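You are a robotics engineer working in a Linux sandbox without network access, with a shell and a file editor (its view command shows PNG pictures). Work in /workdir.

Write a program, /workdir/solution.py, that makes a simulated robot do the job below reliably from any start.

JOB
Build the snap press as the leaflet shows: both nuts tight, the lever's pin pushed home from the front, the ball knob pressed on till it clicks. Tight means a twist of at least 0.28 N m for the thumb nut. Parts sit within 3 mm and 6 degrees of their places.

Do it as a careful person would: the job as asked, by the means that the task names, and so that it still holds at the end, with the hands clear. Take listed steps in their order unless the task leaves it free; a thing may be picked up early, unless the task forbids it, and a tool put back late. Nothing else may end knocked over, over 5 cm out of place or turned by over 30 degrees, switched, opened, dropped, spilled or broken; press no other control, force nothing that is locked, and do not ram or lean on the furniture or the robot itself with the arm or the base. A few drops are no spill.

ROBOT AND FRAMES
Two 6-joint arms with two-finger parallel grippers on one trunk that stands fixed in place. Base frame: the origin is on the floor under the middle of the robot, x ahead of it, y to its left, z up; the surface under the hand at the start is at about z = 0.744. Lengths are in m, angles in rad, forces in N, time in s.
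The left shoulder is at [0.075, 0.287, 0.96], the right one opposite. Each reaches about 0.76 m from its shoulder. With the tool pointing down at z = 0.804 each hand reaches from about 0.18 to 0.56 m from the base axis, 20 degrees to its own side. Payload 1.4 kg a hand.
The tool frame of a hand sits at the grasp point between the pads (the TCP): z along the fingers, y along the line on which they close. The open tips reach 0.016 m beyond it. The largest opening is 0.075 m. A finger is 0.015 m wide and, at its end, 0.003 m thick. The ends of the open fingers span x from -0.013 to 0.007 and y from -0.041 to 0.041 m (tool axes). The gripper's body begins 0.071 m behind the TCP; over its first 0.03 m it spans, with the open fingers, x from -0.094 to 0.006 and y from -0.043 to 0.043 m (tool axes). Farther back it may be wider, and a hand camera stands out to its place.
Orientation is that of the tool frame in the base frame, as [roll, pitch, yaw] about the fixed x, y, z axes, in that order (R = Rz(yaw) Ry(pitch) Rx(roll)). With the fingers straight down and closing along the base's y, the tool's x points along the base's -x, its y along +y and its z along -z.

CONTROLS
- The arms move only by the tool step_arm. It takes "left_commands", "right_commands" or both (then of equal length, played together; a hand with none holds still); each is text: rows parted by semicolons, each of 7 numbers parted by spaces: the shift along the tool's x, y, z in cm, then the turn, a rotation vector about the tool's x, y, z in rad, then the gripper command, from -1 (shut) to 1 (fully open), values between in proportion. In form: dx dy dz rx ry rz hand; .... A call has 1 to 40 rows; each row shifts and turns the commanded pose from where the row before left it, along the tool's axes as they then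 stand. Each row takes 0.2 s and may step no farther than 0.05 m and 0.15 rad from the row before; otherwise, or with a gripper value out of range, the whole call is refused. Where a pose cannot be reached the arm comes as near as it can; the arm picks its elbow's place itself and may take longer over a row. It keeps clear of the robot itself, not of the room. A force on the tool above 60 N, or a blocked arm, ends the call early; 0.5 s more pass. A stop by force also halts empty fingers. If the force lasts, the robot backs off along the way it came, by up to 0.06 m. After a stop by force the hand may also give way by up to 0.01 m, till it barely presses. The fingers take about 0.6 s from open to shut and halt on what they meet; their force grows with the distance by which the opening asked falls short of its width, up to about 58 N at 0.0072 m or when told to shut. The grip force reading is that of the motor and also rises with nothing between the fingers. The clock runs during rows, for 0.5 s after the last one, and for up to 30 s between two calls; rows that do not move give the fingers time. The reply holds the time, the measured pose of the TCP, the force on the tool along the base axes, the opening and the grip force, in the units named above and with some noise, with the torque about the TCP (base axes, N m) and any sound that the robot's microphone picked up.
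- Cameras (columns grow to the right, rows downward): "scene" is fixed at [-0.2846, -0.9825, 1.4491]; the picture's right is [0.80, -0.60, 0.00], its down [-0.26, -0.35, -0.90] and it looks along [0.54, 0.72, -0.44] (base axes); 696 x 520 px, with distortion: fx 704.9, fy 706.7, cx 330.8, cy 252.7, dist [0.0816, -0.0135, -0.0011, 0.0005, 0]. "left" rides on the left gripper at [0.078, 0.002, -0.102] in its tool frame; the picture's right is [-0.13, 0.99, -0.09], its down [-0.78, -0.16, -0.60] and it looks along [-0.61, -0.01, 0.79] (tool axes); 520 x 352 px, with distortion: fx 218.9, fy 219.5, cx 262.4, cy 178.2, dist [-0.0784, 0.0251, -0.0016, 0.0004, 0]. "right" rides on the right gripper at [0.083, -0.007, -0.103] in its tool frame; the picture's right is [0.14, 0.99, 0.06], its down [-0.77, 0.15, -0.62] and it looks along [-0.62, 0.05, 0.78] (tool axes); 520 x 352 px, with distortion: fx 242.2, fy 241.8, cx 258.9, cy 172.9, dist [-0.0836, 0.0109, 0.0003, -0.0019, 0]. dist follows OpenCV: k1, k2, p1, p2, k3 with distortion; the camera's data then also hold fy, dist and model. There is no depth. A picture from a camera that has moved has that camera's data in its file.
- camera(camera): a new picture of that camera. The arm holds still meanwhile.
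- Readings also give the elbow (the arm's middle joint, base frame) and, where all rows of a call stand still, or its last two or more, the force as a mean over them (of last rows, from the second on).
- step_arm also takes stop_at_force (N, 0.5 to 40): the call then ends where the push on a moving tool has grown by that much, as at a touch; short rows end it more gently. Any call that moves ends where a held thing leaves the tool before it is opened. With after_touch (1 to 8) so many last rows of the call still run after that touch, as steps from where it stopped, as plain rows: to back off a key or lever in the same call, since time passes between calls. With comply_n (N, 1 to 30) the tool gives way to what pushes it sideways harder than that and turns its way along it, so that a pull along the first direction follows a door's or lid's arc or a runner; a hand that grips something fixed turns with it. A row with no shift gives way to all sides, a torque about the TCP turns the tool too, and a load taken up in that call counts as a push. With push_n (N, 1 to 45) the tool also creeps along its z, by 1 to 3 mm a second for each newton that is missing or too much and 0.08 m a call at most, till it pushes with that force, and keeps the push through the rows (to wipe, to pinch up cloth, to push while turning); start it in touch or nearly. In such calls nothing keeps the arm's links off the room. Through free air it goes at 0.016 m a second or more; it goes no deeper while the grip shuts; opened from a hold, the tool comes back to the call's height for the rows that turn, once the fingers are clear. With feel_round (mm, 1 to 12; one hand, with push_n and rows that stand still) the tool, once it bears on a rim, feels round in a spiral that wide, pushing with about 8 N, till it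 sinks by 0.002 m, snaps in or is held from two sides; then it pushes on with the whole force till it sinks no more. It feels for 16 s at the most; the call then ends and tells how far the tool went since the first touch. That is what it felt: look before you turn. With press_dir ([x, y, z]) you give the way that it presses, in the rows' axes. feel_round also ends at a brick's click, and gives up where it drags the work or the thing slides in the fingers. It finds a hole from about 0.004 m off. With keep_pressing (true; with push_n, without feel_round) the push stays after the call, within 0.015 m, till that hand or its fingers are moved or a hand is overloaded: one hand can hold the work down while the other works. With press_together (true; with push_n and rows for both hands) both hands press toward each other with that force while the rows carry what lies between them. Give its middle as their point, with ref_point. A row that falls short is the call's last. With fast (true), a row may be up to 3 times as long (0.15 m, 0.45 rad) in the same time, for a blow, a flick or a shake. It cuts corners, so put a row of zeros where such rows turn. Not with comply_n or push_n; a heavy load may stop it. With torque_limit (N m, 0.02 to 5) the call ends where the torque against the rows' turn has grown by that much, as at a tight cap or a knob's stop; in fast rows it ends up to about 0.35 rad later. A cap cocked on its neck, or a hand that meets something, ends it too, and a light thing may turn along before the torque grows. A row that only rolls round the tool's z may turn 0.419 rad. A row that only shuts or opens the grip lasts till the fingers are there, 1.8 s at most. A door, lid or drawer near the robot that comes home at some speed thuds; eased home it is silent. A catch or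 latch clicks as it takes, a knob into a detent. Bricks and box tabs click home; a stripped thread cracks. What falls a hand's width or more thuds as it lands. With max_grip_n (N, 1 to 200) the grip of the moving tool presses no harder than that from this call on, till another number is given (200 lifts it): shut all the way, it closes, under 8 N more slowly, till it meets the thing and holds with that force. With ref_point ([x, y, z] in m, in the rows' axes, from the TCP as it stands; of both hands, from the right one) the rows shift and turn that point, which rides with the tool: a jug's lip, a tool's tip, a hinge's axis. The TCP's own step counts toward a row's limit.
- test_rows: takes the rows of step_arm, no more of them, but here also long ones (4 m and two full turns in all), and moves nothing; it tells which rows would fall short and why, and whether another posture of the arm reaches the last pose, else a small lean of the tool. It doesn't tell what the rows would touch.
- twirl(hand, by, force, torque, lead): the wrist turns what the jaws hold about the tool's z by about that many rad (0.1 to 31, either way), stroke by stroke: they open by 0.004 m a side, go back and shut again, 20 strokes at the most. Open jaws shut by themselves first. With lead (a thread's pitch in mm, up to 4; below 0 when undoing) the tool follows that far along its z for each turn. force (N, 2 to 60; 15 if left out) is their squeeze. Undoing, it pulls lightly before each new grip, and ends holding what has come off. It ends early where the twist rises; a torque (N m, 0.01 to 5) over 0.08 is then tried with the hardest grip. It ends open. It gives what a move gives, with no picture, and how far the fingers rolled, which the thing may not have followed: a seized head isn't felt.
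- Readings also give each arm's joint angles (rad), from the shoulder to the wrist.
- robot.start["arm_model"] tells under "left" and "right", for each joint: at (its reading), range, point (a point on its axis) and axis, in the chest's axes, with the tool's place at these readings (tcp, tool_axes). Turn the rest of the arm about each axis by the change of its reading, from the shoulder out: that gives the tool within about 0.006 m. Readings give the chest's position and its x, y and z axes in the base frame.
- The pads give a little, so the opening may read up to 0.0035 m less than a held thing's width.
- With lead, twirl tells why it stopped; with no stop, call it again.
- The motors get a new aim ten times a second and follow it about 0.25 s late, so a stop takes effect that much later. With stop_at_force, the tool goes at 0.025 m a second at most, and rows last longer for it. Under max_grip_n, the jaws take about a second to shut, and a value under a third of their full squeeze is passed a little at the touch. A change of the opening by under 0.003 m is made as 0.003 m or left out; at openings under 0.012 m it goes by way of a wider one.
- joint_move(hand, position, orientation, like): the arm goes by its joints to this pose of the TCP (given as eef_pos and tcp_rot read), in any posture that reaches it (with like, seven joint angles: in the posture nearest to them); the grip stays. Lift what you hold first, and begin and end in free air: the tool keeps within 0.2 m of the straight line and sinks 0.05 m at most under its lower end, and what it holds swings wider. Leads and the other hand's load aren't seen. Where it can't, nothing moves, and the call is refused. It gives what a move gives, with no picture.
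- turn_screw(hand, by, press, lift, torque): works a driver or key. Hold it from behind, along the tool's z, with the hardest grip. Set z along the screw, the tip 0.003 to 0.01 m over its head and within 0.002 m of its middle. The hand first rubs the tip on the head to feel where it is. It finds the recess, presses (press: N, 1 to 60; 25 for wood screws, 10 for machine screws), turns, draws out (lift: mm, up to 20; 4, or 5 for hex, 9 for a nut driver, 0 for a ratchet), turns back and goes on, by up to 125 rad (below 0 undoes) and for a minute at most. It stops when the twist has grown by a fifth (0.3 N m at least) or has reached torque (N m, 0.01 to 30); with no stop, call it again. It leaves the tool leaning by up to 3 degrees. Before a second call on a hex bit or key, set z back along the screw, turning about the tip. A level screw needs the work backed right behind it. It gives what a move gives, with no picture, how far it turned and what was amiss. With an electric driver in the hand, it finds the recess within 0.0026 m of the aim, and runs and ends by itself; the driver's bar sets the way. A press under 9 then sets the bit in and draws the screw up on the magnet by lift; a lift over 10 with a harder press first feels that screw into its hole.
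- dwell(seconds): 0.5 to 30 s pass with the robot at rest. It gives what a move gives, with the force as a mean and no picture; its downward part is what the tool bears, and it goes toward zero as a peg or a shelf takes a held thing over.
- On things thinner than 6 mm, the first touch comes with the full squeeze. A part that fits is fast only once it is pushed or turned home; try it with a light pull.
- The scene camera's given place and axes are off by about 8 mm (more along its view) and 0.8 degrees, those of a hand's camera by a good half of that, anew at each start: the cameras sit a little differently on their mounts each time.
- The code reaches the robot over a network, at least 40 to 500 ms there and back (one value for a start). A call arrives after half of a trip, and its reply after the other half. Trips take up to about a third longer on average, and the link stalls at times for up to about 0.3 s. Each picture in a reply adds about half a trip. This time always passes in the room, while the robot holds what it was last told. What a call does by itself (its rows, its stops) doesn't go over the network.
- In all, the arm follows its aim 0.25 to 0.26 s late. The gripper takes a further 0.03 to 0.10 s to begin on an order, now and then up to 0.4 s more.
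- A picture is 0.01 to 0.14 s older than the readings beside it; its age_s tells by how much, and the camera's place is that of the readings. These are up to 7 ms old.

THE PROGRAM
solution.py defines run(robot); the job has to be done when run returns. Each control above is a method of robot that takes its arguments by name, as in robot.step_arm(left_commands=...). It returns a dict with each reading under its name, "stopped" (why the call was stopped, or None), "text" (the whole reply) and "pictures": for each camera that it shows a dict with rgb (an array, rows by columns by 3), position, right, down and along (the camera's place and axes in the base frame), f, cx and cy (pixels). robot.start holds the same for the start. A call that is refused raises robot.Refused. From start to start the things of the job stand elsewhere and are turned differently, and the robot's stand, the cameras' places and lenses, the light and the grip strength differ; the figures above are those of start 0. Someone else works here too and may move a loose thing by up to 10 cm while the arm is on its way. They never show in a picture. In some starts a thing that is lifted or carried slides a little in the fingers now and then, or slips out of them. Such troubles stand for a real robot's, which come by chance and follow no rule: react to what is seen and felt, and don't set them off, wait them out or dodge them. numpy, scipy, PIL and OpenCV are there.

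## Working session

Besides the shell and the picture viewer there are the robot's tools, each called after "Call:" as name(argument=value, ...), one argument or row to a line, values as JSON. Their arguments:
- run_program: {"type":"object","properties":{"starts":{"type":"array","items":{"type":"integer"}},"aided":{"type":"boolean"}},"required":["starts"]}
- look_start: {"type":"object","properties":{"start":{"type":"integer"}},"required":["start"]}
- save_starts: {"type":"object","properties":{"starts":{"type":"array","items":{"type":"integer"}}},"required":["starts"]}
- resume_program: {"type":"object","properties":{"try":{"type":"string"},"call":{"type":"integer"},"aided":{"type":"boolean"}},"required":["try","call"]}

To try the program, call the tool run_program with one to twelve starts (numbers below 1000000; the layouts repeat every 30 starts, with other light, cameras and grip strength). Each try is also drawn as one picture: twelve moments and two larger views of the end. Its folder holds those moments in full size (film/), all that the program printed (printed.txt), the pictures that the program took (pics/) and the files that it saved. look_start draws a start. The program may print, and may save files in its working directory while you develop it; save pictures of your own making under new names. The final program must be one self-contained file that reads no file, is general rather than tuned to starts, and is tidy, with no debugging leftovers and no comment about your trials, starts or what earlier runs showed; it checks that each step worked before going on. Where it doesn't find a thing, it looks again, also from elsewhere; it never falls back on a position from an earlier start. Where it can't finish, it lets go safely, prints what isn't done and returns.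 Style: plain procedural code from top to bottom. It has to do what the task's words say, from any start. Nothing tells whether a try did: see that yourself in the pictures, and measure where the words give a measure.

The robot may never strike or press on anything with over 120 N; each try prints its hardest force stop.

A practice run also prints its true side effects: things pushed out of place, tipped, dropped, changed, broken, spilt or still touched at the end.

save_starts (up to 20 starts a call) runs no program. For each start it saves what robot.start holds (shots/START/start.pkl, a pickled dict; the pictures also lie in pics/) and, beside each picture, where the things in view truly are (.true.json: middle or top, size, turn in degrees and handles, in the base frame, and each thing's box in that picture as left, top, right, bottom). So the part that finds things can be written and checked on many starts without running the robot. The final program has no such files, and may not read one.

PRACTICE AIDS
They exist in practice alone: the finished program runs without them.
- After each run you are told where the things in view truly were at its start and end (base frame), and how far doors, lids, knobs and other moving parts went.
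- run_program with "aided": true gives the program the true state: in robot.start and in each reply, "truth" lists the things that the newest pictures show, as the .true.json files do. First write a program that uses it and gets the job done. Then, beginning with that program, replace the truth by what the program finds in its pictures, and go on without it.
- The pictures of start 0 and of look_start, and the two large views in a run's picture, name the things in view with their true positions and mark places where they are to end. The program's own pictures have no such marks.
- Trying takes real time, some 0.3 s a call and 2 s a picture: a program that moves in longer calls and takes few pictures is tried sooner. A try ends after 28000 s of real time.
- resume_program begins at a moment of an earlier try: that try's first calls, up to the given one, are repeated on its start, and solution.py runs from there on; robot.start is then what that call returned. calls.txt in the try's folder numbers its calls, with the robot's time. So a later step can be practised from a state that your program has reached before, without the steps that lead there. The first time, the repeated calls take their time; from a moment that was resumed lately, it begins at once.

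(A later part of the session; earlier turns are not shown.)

```bash
cd /workdir; cat src/f_motion.py src/g_clear.py src/h_grasps.py
```

```text
# ---------------------------------------------------------------- moving
# A joint rests anywhere within its friction's play around its command. So commands lead the wanted
# angles by a bias and by that play, both of which are learnt from the moves made in free air.

WEIGHTS = {'die table': 0.5, 'fence': 0.8, 'guide bar': 1.6, 'ram': 0.4, 'head': 2.0, 'lever': 1.6}
STRIDE = np.array([0.08, 0.08, 0.08, 0.13, 0.13, 0.14])


class Trouble(Exception):
    """A step did not work."""


def foot_error(hand, frames):
    errors = arms[hand]['errors']
    step = errors[10:16] + errors[17:23] + np.zeros(frames.shape[:-2] + (6,))
    step[..., :3] += np.cross(errors[13:16], frames[..., :3, 3] - FOOT[hand])
    return step


def joints_wanted(hand, tool):
    """The joint readings at which the tool truly has this pose."""
    return joints_for(hand, nudged(tool, -foot_error(hand, tool))) - arms[hand]['to_joints'] @ arms[hand]['errors']


def check_holds():
    for name, thing in things.items():
        if thing['hand'] and arms[thing['hand']]['width'] < 0.005:
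            believe(name, frame_of(name), thing['size'], slopes_of(name), doubt_of(5, 5, 5, 5))
            thing['lost'] = True
            raise Trouble('the %s slipped out' % name)


def command(hand, aims, **options):
    """Sends commanded tool poses as rows."""
    arm, rows = arms[hand], []
    for aim in aims:
        step = difference(aim, arm['aim'])
        count = int(max(length(step[:3]) / 0.048, length(step[3:]) / 0.145)) + 1
        for _ in range(count):
            local = in_axes_of(arm['aim'])[:6, :6] @ step / count
            rows.append(' '.join('%.6f' % value for value in (*local[:3] * 100, *local[3:], 2 * arm['opening'] / OPEN - 1)))
            arm['aim'] = nudged(arm['aim'], step / count)
    for first in range(0, len(rows), 40):
        reply = state['robot'].step_arm(**{hand + '_commands': ';'.join(rows[first:first + 40])}, **options)
        take_readings(reply)
        if 'knob' in held_by(hand) and re.search('heard:.*(snap|click)', reply['text']):
            things['knob']['fast'] = True
        if reply['stopped'] or 'out of reach' in reply['text']:
            arm['aim'] = arm['read']
        check_holds()
        if arm['aim'] is arm['read']:
            return False
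    return True


def payload(hand, joints):
    """The joint torques that bear what a hand holds."""
    torques, tool = np.zeros(6), tool_at(hand, joints)
    for name in held_by(hand):
        middle = apply(tool @ things[name]['frame'], things[name]['shape']['middle'][None] * MM)[0]
        torques += WEIGHTS.get(name, 0) * (lever_arm(middle - tool[:3, 3]) @ jacobian(hand, joints))[2]
    return torques


def follow(hand, path, load=None):
    """Takes the joints through these angles, one set a row, while their extra torques rise to the load."""
    arm = arms[hand]
    heading = np.clip(np.diff(np.vstack([arm['joints'], path]), axis=0) / 0.001, -1, 1)
    loads = np.linspace(arm['load'], np.zeros(6) if load is None else load, len(path) + 1)[1:]
    aims = tool_at(hand, path + arm['bias'] + heading * FRICTION + (loads + payload(hand, path[-1])) / STIFFNESS)
    done = command(hand, [*aims, aims[-1]])
    if done and load is None and not arm['load'].any():
        arm['bias'] = np.clip(arm['bias'] + 0.2 * np.clip(path[-1] - arm['joints'], -0.01, 0.01), -0.02, 0.02)
    arm['load'] = loads[-1]
    return done


def glide(hand, tool, stride=0.012, load=None):
    """Moves the tool straight to a pose."""
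    start = arms[hand]['tool']
    steps = between(np.zeros(6), difference(tool, start), stride * np.array([1, 1, 1, 8, 8, 8]))
    return follow(hand, joints_wanted(hand, nudged(start, steps)), load)


def torques_for(hand, point, force, torque=(0, 0, 0)):
    arm = arms[hand]
    return np.r_[force, torque] @ lever_arm(point - arm['tool'][:3, 3]) @ jacobian(hand, arm['joints'])


def set_jaws(hand, opening):
    arms[hand]['opening'] = min(opening, OPEN)
    command(hand, [arms[hand]['aim']] * 3)


# ---------------------------------------------------------------- keeping clear
# The arm is a set of beads (x, y, z, radius), each in the frame of its link.


def beads(radius, xs, ys, zs):
    return np.transpose(grid(xs, ys, zs, radius)) * MM


FINGER_BEADS = np.vstack([beads(radius, np.linspace(far, near, count), 0.85 * radius, z) for z, far, near, radius, count in (
    (14, -4, 4, 2, 3), (10, -8, 4.5, 2.3, 3), (5, -12, 4, 2.8, 4), (-1, -16, 3.5, 3.3, 4), (-8, -21, 3, 4, 4),
    (-17, -26, 2, 5.5, 4), (-29, -32, 1, 8, 3), (-45, -40, -1, 12, 3), (-64, -82, -3, 13, 4))])
PALM_BEADS = np.vstack([beads(24, (-76, -44, -12), (-27, 0, 27), -84), beads(34, -44, 0, (-120, -150, -180))])
WRIST_BEADS = np.vstack([beads(44, 0, 0, 0), beads(36, (30, 74), 0, 40), beads(36, 74, 0, 64)])
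FOREARM_BEADS = np.vstack([beads(55, 0, 0, 0), beads(40, np.linspace(40, 200, 5), 0, 60)])
TRUNK = [solid for piece in (box((-200, 140), (-460, 460), (780, 895)), *[rod(58, (-70, 60), at / MM) for at in FOOT.values()])
         for solid in piece[0]]
TABLE_FRONT, WALL_BEHIND, WALL_LEFT = -0.19, 0.3, 0.495
FAR = 0.04
PARKED = {hand: joints_for(hand, shift(0.3, FOOT[hand][1] - 0.04, 1.03) @ pointing(-10)) for hand in HANDS}


def gripper_beads(hand, opening):
    """Centres in the tool's frame for each opening, and radii."""
    camera = apply(arms[hand]['mount'], -0.012 * EZ[None])[0]
    stalk = np.c_[np.linspace((-0.01, 0, -0.125), camera, 5), (0.012, 0.012, 0.012, 0.012, 0.021)]
    every = np.vstack([FINGER_BEADS, FINGER_BEADS * (1, -1, 1, 1), PALM_BEADS, stalk])
    side = np.repeat((0.5, -0.5, 0), (len(FINGER_BEADS), len(FINGER_BEADS), len(PALM_BEADS) + len(stalk)))
    return every[:, :3] + np.outer(opening, side)[..., None] * EY, every[:, 3]


def thing_beads(name, frames):
    rim = things[name]['shape']['rim'] * things[name]['size'] * MM
    return apply(frames, rim[:, :3]), rim[:, 3]


def held_by(hand):
    return [name for name, thing in things.items() if thing['hand'] == hand]


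def arm_beads(hand, joints, opening, without=()):
    frames = joint_frames(hand, joints + arms[hand]['to_joints'] @ arms[hand]['errors'])
    forearm, wrist, tool = [nudged(frames[k], foot_error(hand, frames[k])) for k in (2, 3, 6)]
    centres, radii = gripper_beads(hand, opening)
    groups = [(apply(tool, centres), radii), (apply(wrist, WRIST_BEADS[:, :3]), WRIST_BEADS[:, 3]),
              (apply(forearm, FOREARM_BEADS[:, :3]), FOREARM_BEADS[:, 3])]
    groups += [thing_beads(name, tool @ things[name]['frame']) for name in held_by(hand) if name not in without]
    return np.concatenate([group[0] for group in groups], 1), np.hstack([group[1] for group in groups])


def gaps_to_room(centres, radii, without=(), floor=True):
    """How far beads are from the table, the walls, the trunk and the things."""
    points, radii = centres.reshape(-1, 3), np.broadcast_to(radii, centres.shape[:-1]).ravel()
    x, y, z = apply(inverse(frame_of('base')), points).T
    gaps = np.minimum(z if floor else 1, np.minimum(WALL_BEHIND - x, WALL_LEFT - y))
    x, y, z = points.T.copy()
    near = x < 0.18 + radii
    gaps[near] = np.minimum(gaps[near], distance_to(TRUNK, points[near] / MM) * MM)
    for name in present():
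        if name not in without and not things[name]['hand']:
            form, frame, size = things[name]['shape'], frame_of(name), things[name]['size'] * MM
            corners = apply(frame, np.transpose(grid(*zip(form['low'], form['high']))) * size)
            low, high = corners.min(0) - FAR, corners.max(0) + FAR
            near = (y + radii > low[1]) & (y - radii < high[1]) & (x + radii > low[0]) & (x - radii < high[0]) & (z - radii < high[2])
            if near.any():
                gaps[near] = np.minimum(gaps[near], distance_to(form['solids'], apply(inverse(frame), points[near]) / size) * size)
    return np.minimum(gaps - radii, FAR).reshape(centres.shape[:-1])


def gaps_of(hand, joints, opening, without=(), beside=None):
    """The gap and the radius of each bead in each posture; beside are the other arm's postures."""
    centres, radii = arm_beads(hand, joints, opening, without)
    gaps, other = gaps_to_room(centres, radii, without), arms[OTHER[hand]]
    others, sizes = arm_beads(OTHER[hand], other['joints'][None] if beside is None else beside, other['width'], without)
    others, sizes = others.reshape(-1, 3), np.tile(sizes, len(others))
    near = ((centres > others.min(0) - 0.1) & (centres < others.max(0) + 0.1)).all(-1)
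    apart = np.ones(gaps.shape)
    apart[near] = np.hstack([(cdist(part, others) - 1.3 * sizes).min(1) for part in np.array_split(centres[near], near.sum() // 5000 + 1)])
    return np.minimum(gaps, apart - 1.3 * radii), radii


def within_reach(joints):
    joints = np.clip(joints, LOWEST + 0.05, HIGHEST - 0.05)
    bend = np.maximum(STRETCHED + 0.4 - joints[..., 2:3], 0)
    return joints + bend * (0, -0.5, 1, -0.5, 0, 0)


def between(start, end, stride):
    count = int(np.max(np.abs(end - start) / stride)) + 1
    return start + np.outer(np.arange(1, count + 1) / count, end - start)


def through(stops, stride):
    return np.vstack([between(a, b, stride) for a, b in zip(stops, stops[1:])])


def free_way(hand, goal):
    """Postures between which the joints can move straight, from the present one to the goal; or None."""
    arm = arms[hand]
    ends = np.array([arm['joints'], goal])
    tools, opening = tool_at(hand, ends), max(arm['width'], arm['opening'])
    needed = np.minimum(gaps_of(hand, ends, opening)[0].min(1), 0.012) - 0.001
    best, lowest = None, np.inf
    for attempt in range(400):
        if attempt >= 30 and lowest < 1000:
            break
        daring = min(attempt / 60, 1)
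        lifts = np.c_[RANDOM.normal(size=(2, 2)) * 0.06 * daring, RANDOM.uniform(0, 0.16, 2) * (attempt > 0)]
        stops = within_reach(joints_for(hand, pose(lifts) @ tools) + RANDOM.normal(size=(2, 6)) * (0, 0, 0, 0.3, 0.3, 0.3) * daring)
        stops = np.vstack([ends[0], stops, ends[1]]) if attempt else ends
        path = through(stops, STRIDE / 4)
        gaps = gaps_of(hand, path, opening)[0].min(1)
        from_ends = (np.abs(path[:, None] - ends) / STRIDE).max(2)
        lack = (np.minimum((needed + 0.004 * from_ends).min(1), 0.011) - gaps).max()
        cost = len(path) + 12 * ((1 - gaps / FAR) ** 2).sum() + (lack > 0) * 1000 * (1 + lack / MM)
        if cost < lowest and lack < 0.005:
            best, lowest = stops, cost
    return best


# ---------------------------------------------------------------- grasps

PAD = 0.01
ROUND = turn(EZ, np.arange(0, 360, 15))
TWO_WAYS = turn(EZ, [0, 180])
# For each kind: the turns that leave it as it is, and its pinches as (point in mm, closing axis, width, cost).
PINCHES = {
    'die table': (TWO_WAYS, [((0, y, 10), EX, 52, abs(y) / 60) for y in (0, 14, -14, 28, -28)]
                  + [((x, 28.2, z), EY, 27.5, z / 16) for x, z in ((0, 10.5), (3.5, 12), (-3.5, 12))]),
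    'lower die': (ROUND, [((0, 0, 9.5), EX, 22, 0), ((0, 0, 5), EX, 22, 0.5), ((0, 0, 12), EX, 22, 0.5)]),
    'fence': (TWO_WAYS, [((0, y, 23), EX, 16, abs(y) / 60) for y in (0, 16, -16, 32, -32)]
              + [((0, y, 13.5), EZ, 27, 0.5) for y in (0, 25)]),
    'spring': (ROUND, [((0, 0, 36), EX, 20.4, 0), ((0, 0, 43), EX, 20.4, 0.3)]),
    'guide bar': (TWO_WAYS, [((0, y, z), EX, 30, abs(y) / 60 + z / 30) for y in (0, 20, -20, 40, -40) for z in (4, 10)]),
    'ram': (ROUND, [((0, 0, 42), EX, 12, 0), ((0, 0, 54), EX, 12, 0.3), ((0, 3, 36), EX, 12, 0.6)]),
    'head': (pose()[None], [((0, y, z), EX, 30, abs(y + 5) / 60 + z / 60) for y in (-45, -25, -5, 15, 35) for z in (4, 10)]
             + [((0, -25, 46), EX, 24, 0.2)] + [((x, -25, 51), EY, 24, 0.2 + abs(x) / 20) for x in (0, 6, -6)]
             + [((0, y, 7), EZ, 14, 0.6) for y in (10, 30)]),
    'nut': (ROUND, [((0, 0, 10), EX, 28, 0)]),
    'lever': (turn(EY, [0, 180]), [((0, y, 0), axis, width, abs(y - 62) / 80) for y in (45, 62, 80, 98) for axis, width in ((EX, 10), (EZ, 18))]),
    'pin': (ROUND, [((0, 0, 9.5), EX, 17.5, 0), ((0, 0, 12.5), EX, 17.5, 0.5)]),
    'knob': (ROUND, [((0, 0, 11.5), EX, 33.2, 0), ((0, 0, 14), EX, 33.2, 0.4)]),
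}
# For each part, in the leaflet's order: what it sits on, its place there, and the heights over
# that place (mm) at which it has to find an opening on its way down.
SEATS = {
    'die table': ('base', shift(z=17), (14,)),
    'lower die': ('base', shift(z=31), (13,)),
    'fence': ('base', shift(39, 0, 17), (18,)),
    'spring 1': ('base', shift(0, 70, 17), (110, 85)),
    'spring 2': ('base', shift(0, -70, 17), (110, 85)),
    'guide bar': ('base', shift(z=67), (60, 35)),
    'ram': ('guide bar', shift(z=12), (26,)),
    'head': ('base', shift(z=102), (39, 25)),
    'nut 1': ('base', shift(0, 70, 116), (11,)),
    'nut 2': ('base', shift(0, -70, 116), (11,)),
    'lever': ('head', pose(PIVOT), (20,)),
    'pin': ('head', pose(PIVOT) @ shift(x=-12) @ turn(EY, -90), (27,)),
    'knob': ('lever', shift(y=138) @ turn(EX, -90), (20,)),
}
ON_PEGS = {'lower die': 13, 'ram': 26, 'pin': 27, 'spring': 6, 'nut': 6}
NEVER_STAND = {'lower die': 68, 'ram': 94, 'pin': 90}
HINGE_HANDS = {'lever': 'left', 'pin': 'right'}
JAW_PLAY = 0.005
SWIVELS = (0, 10, -10, 20, -20, 30, -30, 45, -45, 55, -55)
SKEWS = {'die table': (SWIVELS, (0,)), 'fence': (SWIVELS, (0, 14, -14, 26, -26))}


def fingers_clear(name, hand, tools, openings):
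    """How far the open gripper keeps from a thing at these poses in its frame."""
    size = things[name]['size'] * MM
    centres, radii = gripper_beads(hand, openings)
    return (distance_to(things[name]['shape']['solids'], apply(tools, centres) / size) * size - radii).min(1)


def grasps_of(name, hand):
    """Tool poses in the thing's frame, with their widths and costs."""
    size = things[name]['size'] * MM
    symmetries, pinches = PINCHES[kind_of(name)]
    which, flip, tilt = grid(range(len(pinches)), (0,) if symmetries is ROUND else (0, 180), np.arange(0, 360, 7.5))
    points, axes, widths, costs = [np.array(column, float)[which] for column in zip(*pinches)]
    tools = pose(points * size, np.cross(EY, axes) * np.pi / 2) @ turn(EZ, flip) @ turn(EY, tilt) @ shift(z=-PAD)
    free = fingers_clear(name, hand, tools, widths * size + 2 * JAW_PLAY) > 0.001
    return tools[free], widths[free] * size, costs[free]


def backed_off(tools, distance):
    return pose(distance * unit(0.5 * EZ - tools[..., :3, 2])) @ tools


def postures_meanwhile(hand, name):
    """Where an arm is while the other handles a thing: parked, or at the seat of what it holds itself."""
    for held in set(held_by(hand)) - {name}:
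        return joints_wanted(hand, over_seat(held, np.outer((0, 0.03), EZ)))
    return PARKED[hand][None]


def cost_of(name, hand, tools, openings, lifts):
    """How hard it is to reach tool poses with open fingers, and to raise the thing by lifts from there."""
    ease = np.minimum((0.3 - tools[:, 2, 2]) * 5, 1)
    beside = postures_meanwhile(OTHER[hand], name)
    stages = [tools, backed_off(tools, 0.035), pose(lifts) @ tools]
    possible = np.flatnonzero(ease > 0)
    for stage in stages:
        ease[possible] = np.minimum(ease[possible], room_to_move(joints_wanted(hand, stage[possible])) / 0.15)
        possible = np.flatnonzero(ease > 0)
    for stage in stages:
        for part in np.array_split(possible, len(possible) // 1500 + 1) if len(possible) else ():
            gaps, radii = gaps_of(hand, joints_wanted(hand, stage[part]), openings[part], [name], beside)
            ease[part] = np.minimum(ease[part], (gaps / np.minimum(radii, 0.015)).min(1))
        possible = np.flatnonzero(ease > 0)
    facing = (tools[:, :2, 0] * unit(tools[:, :2, 3] - FOOT[hand][:2])).sum(1)
    return np.where(ease > 0, 0.5 / np.maximum(ease, 0.01) - 0.5 + 0.6 * (1 + tools[:, 2, 2]) + 0.1 * (1 + facing), np.inf)


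def costs_at(name, hand, frames, rise, grasps, widths):
    """The cost of each grasp with the thing at each frame, and the tool poses that go with it."""
    tools = (frames[:, None] @ PINCHES[kind_of(name)][0])[:, None] @ grasps[:, None]
    openings = np.broadcast_to(widths[:, None] + 2 * JAW_PLAY, tools.shape[:3])
    costs = cost_of(name, hand, tools.reshape(-1, 4, 4), openings.ravel(), rise).reshape(tools.shape[:3])
    return costs.min(2), np.take_along_axis(tools, costs.argmin(2)[..., None, None, None], 2)[:, :, 0]


def seat_of(name):
    return placed(*SEATS[name][:2])


def leading_end(name):
    return scaled(shift(z=things[name]['shape']['low'][2]), things[name]['size'])


def offset_of(name):
    """How far the leading end of a part is from its place, in the seat's axes."""
    return (inverse(seat_of(name) @ leading_end(name)) @ frame_of(name) @ leading_end(name))[:3, 3]


def is_engaged(name):
    """Whether a part has entered the opening that leads to its seat."""
    offset = offset_of(name)
    return length(offset[:2]) < 0.008 and -0.01 < offset[2] < SEATS[name][2][0] * MM and frame_of(name)[:3, 2] @ seat_of(name)[:3, 2] > 0.95


def costs_at_seat(name, hand, grasps, widths):
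    seat = seat_of(name)
    costs, tools = costs_at(name, hand, seat[None], seat[:3, 2] * (SEATS[name][2][0] + 10) * MM, grasps, widths)
    return costs[0] + (0 if HINGE_HANDS.get(name, hand) == hand else np.inf), tools[0]


def lift_for(name):
    return EZ * (ON_PEGS.get(kind_of(name), 0) + 15) * MM * (not is_engaged(name))


def resting_places(name):
    """Frames in which the thing could be set down on a free part of the table."""
    kind, thing = kind_of(name), things[name]
    count = len(PINCHES[kind][0])
    x, y = grid(np.arange(-0.14, 0.15, 0.02), np.arange(-0.46, 0.45, 0.02))
    x, y = x + RANDOM.uniform(-0.01, 0.01, len(x)), y + RANDOM.uniform(-0.01, 0.01, len(x))
    up, yaws = frame_of(name)[2, :3], turn(EZ, np.arange(0, 360, 30))
    if kind in NEVER_STAND:
        stances = list(yaws @ turn(EX, NEVER_STAND[kind]))
    else:
        stances = list(yaws[:12 if kind == 'lever' else -(-12 // count)])
        stances += list(yaws @ turn(EY, -90 * np.sign(up[0]))) * bool(abs(up[0]) > 0.8 and count < 3)
    places = []
    for rest in np.array(stances) @ pose(-thing['shape']['middle'] * MM):
        frames = frame_of('base') @ shift(x, y, -thing_beads(name, rest)[0][:, 2].min()) @ rest
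        centres, radii = thing_beads(name, frames)
        room = np.minimum(gaps_to_room(centres, radii, [name], floor=False), apply(inverse(frame_of('base')), centres)[..., 0] - TABLE_FRONT).min(1)
        reach = np.sort([length(frames[:, :2, 3] - at[:2]) for at in FOOT.values()], 0)
        merit = np.where(room > 0.012, 8 * room - np.abs(reach[0] - 0.38) - 0.5 * np.abs(reach[1] - 0.38), -1)
        places += list(frames[best_apart(merit, np.c_[x, y] / 0.06, 8 if len(stances) == 1 else 3)])
    return np.array(places).reshape(-1, 4, 4)


def onward_costs(name, regrasp, aside=False):
    """For each hand its grasps, their widths and what it costs to reach the seat with them; also
    resting places and what it costs to reach the seat from these."""
    options, places = {}, resting_places(name) if regrasp else np.zeros((0, 4, 4))
    for hand in HANDS:
        grasps, widths, costs = grasps_of(name, hand)
        if set(held_by(hand)) <= {name}:
            options[hand] = dict(grasps=grasps, widths=widths, own=costs, onward=2 * (costs + costs_at_seat(name, hand, grasps, widths)[0]))
    from_place = np.full(len(places), np.inf)
    if len(places):
        at_place = {hand: costs_at(name, hand, places, 0.02 * EZ, option['grasps'], option['widths'])[0] for hand, option in options.items()}
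        for toll in (0, 0, np.inf if aside else 0):
            from_place = 2 + np.min([(at_place[hand] + option['onward']).min(1) for hand, option in options.items()], 0)
            for hand, option in options.items():
                option['onward'] = np.minimum(option['onward'] + toll, option['own'] + (at_place[hand] + from_place[:, None]).min(0))
    return options, places, from_place


def first_hold(name, hand, option, swivels=(0,), leans=(0,)):
    """A hand's best hold on a thing where it lies. Fingers that come askew turn the thing into line as they shut."""
    frame, symmetries = frame_of(name), PINCHES[kind_of(name)][0]
    which, turned, swivel, lean = grid(range(len(option['grasps'])), range(len(symmetries)), swivels, leans)
    grasps, widths, skew = symmetries[turned] @ option['grasps'][which], option['widths'][which], np.hypot(swivel, lean) * DEG
    tools = frame @ grasps @ shift(z=PAD)
    turns = (np.outer(swivel, EZ) + lean[:, None] * np.cross(tools[:, :3, 1], EZ)) * DEG
    tools = nudged(tools, np.c_[0 * turns, turns]) @ shift(z=-PAD)
    openings = np.minimum((widths + 2 * JAW_PLAY + 0.02 * np.sin(skew)) / np.cos(skew), OPEN)
    deeper = shift(z=widths / 2 * np.tan(np.abs(lean) * DEG))
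    tools, grasps = tools @ deeper, grasps @ deeper
    costs = cost_of(name, hand, tools, openings, lift_for(name)) + option['onward'][which] + 6 * skew
    for best in np.argsort(costs):
        entry = inverse(frame) @ tools[best]
        swung = gaps_to_room(*thing_beads(name, np.array([frame, tools[best] @ inverse(grasps[best])])), [name], floor=False).min(1)
        if not skew[best] or np.isinf(costs[best]) or fingers_clear(name, hand, entry, openings[best]) > 0.0015 and swung[1] > min(swung[0], 0.002):
            return dict(cost=costs[best], hand=hand, grasp=grasps[best], width=widths[best], entry=entry, opening=openings[best])


def choose_grasp(name, aside=False):
    """The hold that best begins a thing's way to its seat; aside, that way leads by a resting place."""
    for regrasp in (aside, True):
        options = onward_costs(name, regrasp, aside)[0]
        skews = SKEWS.get(name, ()) if regrasp else ()
        hold = min((first_hold(name, hand, option, *skews) for hand, option in options.items()), key=lambda hold: hold['cost'])
        if hold['cost'] < 3 or regrasp:
            return hold
```

```bash
cd /workdir; cat src/i_looking.py src/j_handling.py
```

```text
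# ---------------------------------------------------------------- looking

ROUGH = ('leaflet', 'parts board', 'other board')
VIEWS = {'left': ((-0.07, 0.17, 0), (-0.05, 0.31, 0), (0.04, 0.33, 20)), 'right': ((-0.05, -0.22, 0), (0.04, -0.31, 20), (-0.03, -0.42, 8))}


def go(hand, joints):
    stops = free_way(hand, joints)
    if stops is None:
        raise Trouble('the %s arm finds no free way' % hand)
    if not follow(hand, through(stops, STRIDE)):
        raise Trouble('the %s arm was stopped' % hand)


def park(hand):
    if np.abs(arms[hand]['joints'] - PARKED[hand]).max() > 0.1 and not any(map(is_engaged, held_by(hand))):
        go(hand, PARKED[hand])


def look(hand, names=None):
    """Takes a picture and fits things to it."""
    shot = develop(hand, state['robot'].camera(camera=hand)['pictures'][hand])
    if not held_by(hand):
        fit_fingers(shot)
    refit([shot], names)
    return shot


def refit(shots, names=None):
    now = state['readings']
    for shot in shots:
        take_readings(shot['readings'])
        shot['grippers'] = gripper_solids('left') + gripper_solids('right')
        shot['camera'] = camera_frame(shot['hand'])
        for name in present() if names is None else names:
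            if kind_of(name) not in ROUGH and shot['seen'].get(name, 0) <= 0.4:
                if (fit_thing(shot, name) or 1) <= 0.4 and name == 'base':
                    slots = arms[shot['hand']]['slots'][PLAY]
                    state['spread'][slots, slots] += np.square([0.003] + [0.002] * 3 + [0.008] * 3)
                    fit_thing(shot, name)
    take_readings(now)


def viewpoint(hand, points, nearest, unlike=(), without=(), beside=None, steepness=-1):
    """A posture from which the camera sees the points well, and from another side than the cameras in unlike."""
    arm, centre, count = arms[hand], points.mean(0), 2500
    tools = pointing(*RANDOM.uniform((-110, -10, -60), (110, 70, 60), (count, 3)).T)
    distances = nearest + RANDOM.uniform(0, 0.4, count) ** 2
    rays = unit(RANDOM.uniform((-0.7, -0.45, 1), (0.7, -0.1, 1), (count, 3))) * distances[:, None]
    tools = pose(centre) @ tools @ pose(-apply(arm['mount'], rays))
    joints, eyes = joints_wanted(hand, tools), (tools @ arm['mount'])[:, :3, 3]
    merit = (room_to_move(joints) > 0.08) / distances / (6 + length(joints - arm['joints']))
    merit *= ramp(unit(eyes - centre)[:, 2], steepness - 0.45, steepness)
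    for camera in unlike:
        merit *= length(np.cross(unit(eyes - centre), unit(camera[:3, 3] - centre)))
    merit[merit > 0] *= ramp(gaps_of(hand, joints[merit > 0], arm['opening'], beside=beside)[0].min(1), 0.018, 0.03)
    best = np.argsort(-merit)[:40]
    bodies = all_bodies(without) + gripper_solids(OTHER[hand])
    merit = merit[best] * [0.1 + np.mean(depth_behind(eyes[k], points, bodies, 2) < 0.003) for k in best]
    return joints[best[merit.argmax()]] if merit.max() > 0 else None


def free_hands(spot):
    return sorted((hand for hand in HANDS if not held_by(hand)), key=lambda hand: length(spot - FOOT[hand]))


def look_at(name, points, distance, shots, steepness):
    """Adds a picture of where a part may be, from another side than the last ones."""
    for hand in free_hands(points[0]):
        park(OTHER[hand])
        arms[hand]['opening'] = OPEN
        view = viewpoint(hand, points, distance, [shot['camera'] for shot in shots[-2:]], [name], steepness=steepness)
        if view is not None:
            go(hand, view)
            shots.append(look(hand, [other for other in present() if other != name]))
            return True
    return False


def look_from(hand, x, y, pitch):
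    """A view from high up, given from the middle of the base."""
    place = np.maximum(frame_of('base')[:2, 3] + (x, y), (0.25, -1))
    heading = np.arctan2(*(place - FOOT[hand][:2])[::-1]) / DEG
    go(hand, within_reach(joints_for(hand, shift(*place, table_height() + 0.2) @ pointing(heading / 3, pitch))))
    return look(hand)


def meet_base(hand):
    """Looks for the base from the start, then from further places."""
    side, shots = np.sign(FOOT[hand][1]), []
    arms[hand]['opening'] = OPEN
    for x, y in ((0.31, 0.11), (0.36, 0.1), (0.33, 0.17), (0.27, 0.1), (0.38, 0.13)):
        goal = joints_for(hand, shift(x, 0.03 + side * y, 0.98) @ pointing(-side * 15, 12))
        follow(hand, between(arms[hand]['joints'], goal, STRIDE))
        shots.append(look(hand, []))
        if len(shots) > 1 and find_base(hand, shots[-2:]):
            refit(shots)
            return shots
    raise Trouble('the base is not to be seen')


def home_of(name):
    """Where to search for a part that stands in the rack or on the peg board."""
    board, height = ('peg board', 24) if kind_of(name) in ('spring', 'nut') else ('rack', 36)
    middle = frame_of(board)[:2, 3] - frame_of('base')[:2, 3]
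    half = np.abs(frame_of(board)[:2, 1]) * (SHAPES[board]['high'][1] - 22) * MM + 0.005
    return dict(low=middle - half, high=middle + half, height=height, yaws=[0])


def survey():
    left, right = meet_base('left'), meet_base('right')
    ahead = (-6, -2, 2, 6)
    left += [look_from('left', *view) for view in VIEWS['left']]
    right += [look_from('right', *view) for view in VIEWS['right']]
    refit(left + right)
    find('leaflet 1', left + right, (0.06, -0.12), (0.18, 0.06), yaws=ahead)
    find('leaflet 2', left + right, (0, -0.76), (0.2, -0.62), yaws=ahead)
    for name in ('spring 1', 'spring 2'):
        find(name, right, (-0.14, -0.45), (0.06, -0.1), height=24, yaws=[0])
    middle = (frame_of('spring 1') + frame_of('spring 2'))[:2, 3] / 2 - frame_of('base')[:2, 3]
    find('peg board', right, middle - (0.02, 0.05), middle + (0.02, 0.05))
    find('rack', right, (-0.02, -0.4), (0.15, -0.15))
    for name in ('nut 1', 'nut 2', 'lower die', 'ram', 'pin'):
        find(name, right, **home_of(name))
    find('parts board', left, (-0.15, 0.12), (0.1, 0.42))
    find('other board', right, (-0.18, -0.65), (0.08, -0.38))
    refit(left + right)
    for name in ('head', 'guide bar', 'lever', 'die table'):
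        find(name, left, (-0.2, -0.1 * (name == 'head')), (0.3, 0.5))
        confirm(name, left)
    for name in ('fence', 'knob'):
        find(name, right, (-0.2, -0.55), (0.3, 0))
        confirm(name, right)


def stands_free(name):
    points = apply(frame_of(name), things[name]['shape']['inside'] * things[name]['size'] * MM)
    return np.mean(gaps_to_room(points, 0, [name, 'parts board']) > 0) > 0.6


def confirm(name, shots):
    """Whether the pictures show a thing where it is believed to be; if not, it counts as lost."""
    for shot in shots:
        shot['seen'].pop(name, None)
    refit(shots, [name])
    shares = [shot['seen'][name] for shot in shots if name in shot['seen']]
    things[name]['lost'] = not shares or max(shares) + np.mean(shares) < 0.88 or not (is_engaged(name) or stands_free(name))
    print('confirm', name, np.round(shares, 2), rel(name).round(1))
    return not things[name]['lost']


def find_in_seat(name, shots):
    """Looks whether a part is in its seat or on the way down to it."""
    support, place, mouths = SEATS[name]
    places = place @ shift(z=np.arange(-1, mouths[0], 0.5))
    things[name]['lost'] = True
    for shot in shots:
        prepare_search(shot, things[name]['shape']['colour'])
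    merit = likeness(kind_of(name), shots, placed(support, places), things[name]['size'], 1.3, 300)
    believe_on(name, support, places[merit.argmax()], np.abs(in_axes_of(place).T @ doubt_of(0.5, 1.5, 2, 1)))
    return confirm(name, shots)


def find_near(name, shots, spot, reach):
    """Keeps the best of several searches round a spot, if a picture from a new side bears it out."""
    middle, found = spot[:2] - frame_of('base')[:2, 3], []
    searches = [dict(low=middle - reach, high=middle + reach, tumbled=k > 1) for k in range(5)]
    for options in searches + [home_of(name)] * (kind_of(name) in ON_PEGS):
        merit = find(name, shots[-7:], **options) * (0.9 if options.get('tumbled') else 1)
        found.append((merit * stands_free(name), dict(things[name]), state['spread'].copy()))
    merit, thing, state['spread'] = max(found, key=lambda entry: entry[0])
    things[name].update(thing, lost=merit < 0.07)
    print('find_near', name, np.round([entry[0] for entry in found], 2), frame_of(name)[:3, 3], frame_of(name)[2, :3])
    if name in present() and confirm(name, shots) and look_at(name, thing_beads(name, frame_of(name))[0], 0.16, shots, 0.8):
        confirm(name, shots[-1:])
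    return name in present()


def seek(name):
    """Finds a part that is not where it was thought to be: from nearby, else all over the table."""
    spot, shots = np.r_[frame_of(name)[:2, 3], table_height() + 0.03], []
    at_seat = length((frame_of(name) - seat_of(name))[:2, 3]) < 0.04 and things[SEATS[name][0]]['built']
    for distance in (0.18, 0.22, 0.3, 0.34):
        look_at(name, (seat_of(name)[:3, 3] if at_seat else spot)[None], distance, shots, 0.6 if at_seat else 0.85)
        if len(shots) > 1 and (at_seat and find_in_seat(name, shots) or find_near(name, shots, spot, 0.65 * distance)):
            return
    for hand in free_hands(spot):
        park(OTHER[hand])
        shots += [look_from(hand, *view) for view in VIEWS[hand]]
        if find_near(name, shots, frame_of('base')[:3, 3] + (0.05, 0.8 * FOOT[hand][1], 0), np.array([0.25, 0.33])):
            return
    things[name]['frame'] = pose(spot)


# ---------------------------------------------------------------- taking and setting down

LEVER_PLAY = doubt_of(0, 0, 1.5, 1.5)
DRAWN_BY = {'die table': [(0, 0, 10)], 'fence': [(0, 28, 27), (0, -28, 27)]}


def approach(name, hand, grasp, opening):
    """Brings the fingers to a thing, looking on the way whether it is still there."""
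    arm = arms[hand]
    park(OTHER[hand])
    for distance, wider, least in ((0.09, 0.02, 0.4), (0.035, 0, 0.35), (0.005, 0, 0.25)):
        arm['opening'] = min(opening + wider, OPEN)
        tool = backed_off(frame_of(name) @ grasp, distance)
        if distance > 0.01:
            go(hand, within_reach(joints_wanted(hand, tool)) if distance > 0.05 else joints_wanted(hand, tool))
        else:
            glide(hand, backed_off(tool, 0.017), 0.006)
            glide(hand, tool, 0.006)
        if look(hand)['seen'].get(name, 1) <= least:
            things[name]['lost'] = True
            glide(hand, backed_off(arm['tool'], max(0.035 - distance, 0)), 0.008)
            raise Trouble('the %s is not where it was' % name)
    for _ in range(3):
        if length((frame_of(name) @ grasp - arm['tool'])[:3, 3]) > 0.002:
            glide(hand, frame_of(name) @ grasp, 0.003)


def withdraw(hand, opening):
    set_jaws(hand, opening)
    glide(hand, backed_off(arms[hand]['tool'], 0.035), 0.008)


def grip(name, hold):
    hand, grasp, width = hold['hand'], hold['grasp'], hold['width']
    arm, thing = arms[hand], things[name]
    set_jaws(hand, 0)
    print('grip', name, hand, 'w %.1f %.1f s %.3f' % (width * 1000, arm['width'] * 1000, things[name]['size']), ((frame_of(name) @ hold['entry'] - arm['tool'])[:3, 3] * 1000).round(1))
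    if not -0.004 < arm['width'] - width < 0.002:
        withdraw(hand, hold['opening'])
        thing['lost'] = True
        raise Trouble('the fingers missed the ' + name)
    if name == 'die table' and abs(arm['width'] - 0.052 * thing['size']) < 0.002:
        fuse(slopes_of(name)[6:], np.log([(arm['width'] + 0.00085) / 0.052 / thing['size']]), 0.002)
    slopes = tool_slopes(hand, frame_of(name)[:3, 3])
    slopes[:6], slopes[6] = 0, slopes_of(name)[6]
    miss = difference(inverse(arm['tool']) @ frame_of(name) @ hold['entry'], pose()) * (1, 0, 1, 0, 1, 0)
    believe(name, arm['tool'] @ nudged(pose(), miss) @ inverse(grasp), thing['size'], slopes, np.array([1, 0.4, 1, 10, 20, 10, 0]) * MM, hand)


def watch(name, hands):
    """Looks how a held thing sits in the fingers and by the press."""
    built = [other for other in SEATS if things[other]['built']]
    loosen(name, doubt_of(0.05, 0.05, 0.1, 0.1))
    if name == 'knob':
        loosen('lever', LEVER_PLAY)
    for hand in hands:
        shot = look(hand, ['base'] + built[-4:] + [name])
        for slide in (0.003, 0.008):
            if shot['seen'].get(name, 1) <= 0.4 and hand == things[name]['hand']:
                loosen(name, slide * np.array([1, 0.1, 1, 4, 25, 4, 0]))
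                refit([shot], [name])
                print('slid?', name, shot['seen'][name])


def pick_up(name, hold):
    hand = hold['hand']
    print('pick', name, hand, round(hold['cost'], 1), 'skew %.0f' % (length(difference(hold['entry'], hold['grasp'])[3:]) / DEG))
    if np.isinf(hold['cost']):
        raise Trouble('no grasp reaches the ' + name)
    approach(name, hand, hold['entry'], hold['opening'])
    lift, things[name]['taken from'] = lift_for(name), frame_of(name)
    grip(name, hold)
    glide(hand, pose(lift) @ arms[hand]['tool'], 0.005, np.zeros(6))
    watch(name, [hand])


def let_go(name):
    """Opens the hand and draws it back; gives its picture from there."""
    hand = things[name]['hand']
    believe(name, frame_of(name), things[name]['size'], slopes_of(name), doubt_of(1, 1, 1.5, 1.5))
    glide(hand, arms[hand]['tool'], load=np.zeros(6))
    withdraw(hand, arms[hand]['width'] + 2 * JAW_PLAY)
    return look(hand, [other for other in present() if other != name])


def put_down(name, frame):
    hand = things[name]['hand']
    go(hand, joints_wanted(hand, tool_for(name, shift(z=0.02) @ frame)))
    watch(name, [hand])
    for height in (0.008, -0.003):
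        glide(hand, tool_for(name, shift(z=height) @ frame), 0.004, np.zeros(6))
    shot = let_go(name)
    believe(name, frame, things[name]['size'], slopes_of('base', frame[:3, 3]), doubt_of(3, 0.5, 1, 3))
    confirm(name, [shot])


def tool_for(name, frame):
    return frame @ inverse(things[name]['frame'])


def set_aside(name, limit=np.inf):
    """Sets a held part down where it is best taken up again, unless that costs more than a limit."""
    hand, choices = things[name]['hand'], [(1000, things[name]['taken from'])]
    for enough in (4, 5, 7, 10, 30):
        _, places, onward = onward_costs(name, True)
        costs, tools = costs_at(name, hand, places, 0.02 * EZ, inverse(things[name]['frame'])[None], np.array([arms[hand]['width']]))
        choices += zip(costs[:, 0] + np.minimum(onward, 100), tools[:, 0] @ things[name]['frame'])
        cost, frame = min(choices, key=lambda choice: choice[0])
        if cost < enough:
            break
    print('aside', name, round(cost, 1))
    if cost < limit:
        put_down(name, frame)
    return cost < limit


def ready_for_seat(name, good):
    """Whether the held thing can reach its seat; if not, it is set down for a better grasp."""
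    hand = things[name]['hand']
    (cost,), (tool,) = costs_at_seat(name, hand, inverse(things[name]['frame'])[None], np.array([arms[hand]['width']]))
    print('carry', name, round(cost, 1))
    if cost > good and set_aside(name, 2 * cost):
        return False
    things[name]['frame'] = inverse(tool) @ seat_of(name)
    return True


def draw_near(name):
    """Draws a part that no grasp reaches towards the robot, with the shut fingertips in one of its holes."""
    frame, count = frame_of(name), 4000
    hand = min(HANDS, key=lambda hand: length(frame[:3, 3] - FOOT[hand]))
    outward = unit((frame[:3, 3] - FOOT[hand]) * (1, 1, 0))
    yaws, pitches, rolls, swerves, spans = RANDOM.uniform((-50, 15, -100, -70, 0.02), (50, 70, 100, 70, 0.08), (count, 5)).T
    holes = apply(frame, np.array(DRAWN_BY[name]) * things[name]['size'] * MM)
    tools = pointing(np.arctan2(outward[1], outward[0]) / DEG + yaws, pitches, rolls)
    tools = pose(RANDOM.choice(holes, count)) @ tools @ shift(-0.005 * np.cos(rolls * DEG), 0, -0.016)
    pulls = apply(turn(EZ, swerves), -outward[None])[:, 0] * spans[:, None]
    costs = cost_of(name, hand, tools, np.zeros(count), pulls) + np.abs(rolls) / 100 + 40 * pulls @ outward
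    costs[np.abs(pulls @ frame[:3, 0]) > (0.25 if name == 'fence' else 1) * spans] = np.inf
    room = [gaps_to_room(*thing_beads(name, pose(pulls * part) @ frame), [name], floor=False).min(1) for part in (0, 0.5, 1)]
    costs[np.minimum(*room[1:]) < np.minimum(room[0], 0.012)] = np.inf
    best = costs.argmin()
    print('draw', name, round(costs[best], 1), np.round([yaws[best], pitches[best], rolls[best]]), (pulls[best] * 1000).round())
    if np.isfinite(costs[best]):
        approach(name, hand, inverse(frame) @ shift(z=0.006) @ tools[best], 0)
        start = frame_of(name) @ inverse(frame) @ tools[best]
        for part in (0, 0.5, 1):
            glide(hand, pose(part * pulls[best]) @ start, 0.004, torques_for(hand, start[:3, 3], -2.5 * EZ))
        glide(hand, shift(z=0.03) @ arms[hand]['tool'], 0.006, np.zeros(6))
        things[name].update(frame=pose(pulls[best]) @ frame, lost=True)


def gap_between(name, frames, other):
    (centres, radii), size = thing_beads(name, frames), things[other]['size'] * MM
    return (distance_to(things[other]['shape']['solids'], apply(inverse(frame_of(other)), centres) / size) * size - radii).min()


def clear_around(name, margin):
    """Sets aside the parts that lie on the base, or nearer than a margin to the way by which a part is lifted."""
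    for other in SEATS:
        if other != name and other in present() and not things[other]['built'] and not things[other]['hand'] and not is_engaged(other):
            lifted = shift(z=np.arange(4, 21, 4) * MM) @ frame_of(name)
            on_base = gap_between(other, shift(z=-0.005) @ frame_of(other), 'base') < -0.0015
            if on_base or gap_between(name, lifted, other) < margin and kind_of(other) not in ON_PEGS:
                hold = hold_for(other, aside=True)
                if hold['cost'] < 30:
                    pick_up(other, hold)
                    set_aside(other)


def hold_for(name, aside=False):
    """Finds a good hold on a part; failing that, looks closer, makes room round the part and draws it nearer."""
    for remedy in range(6):
        if things[name]['lost'] or remedy == 1:
            seek(name)
        if things[name]['lost']:
            raise Trouble('the %s is not to be seen' % name)
        if not aside and not is_engaged(name):
            clear_around(name, 0.04 if remedy == 2 else -0.001)
        hold = choose_grasp(name, aside)
        far = name in DRAWN_BY and min(length(frame_of(name)[:2, 3] - at[:2]) for at in FOOT.values()) > 0.54
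        if hold['cost'] < (30 if remedy > 3 or remedy and not far else 8):
            break
        if 2 <= remedy < 5 and far:
            draw_near(name)
    return hold


def take(name):
    """Gets a part into a hand in such a way that it can go to its seat."""
    for good in (2.5, 4, 7, 12, 30):
        if not things[name]['hand']:
            pick_up(name, hold_for(name))
        if is_engaged(name) or ready_for_seat(name, good):
            return
    raise Trouble('the %s does not come to hand' % name)
```

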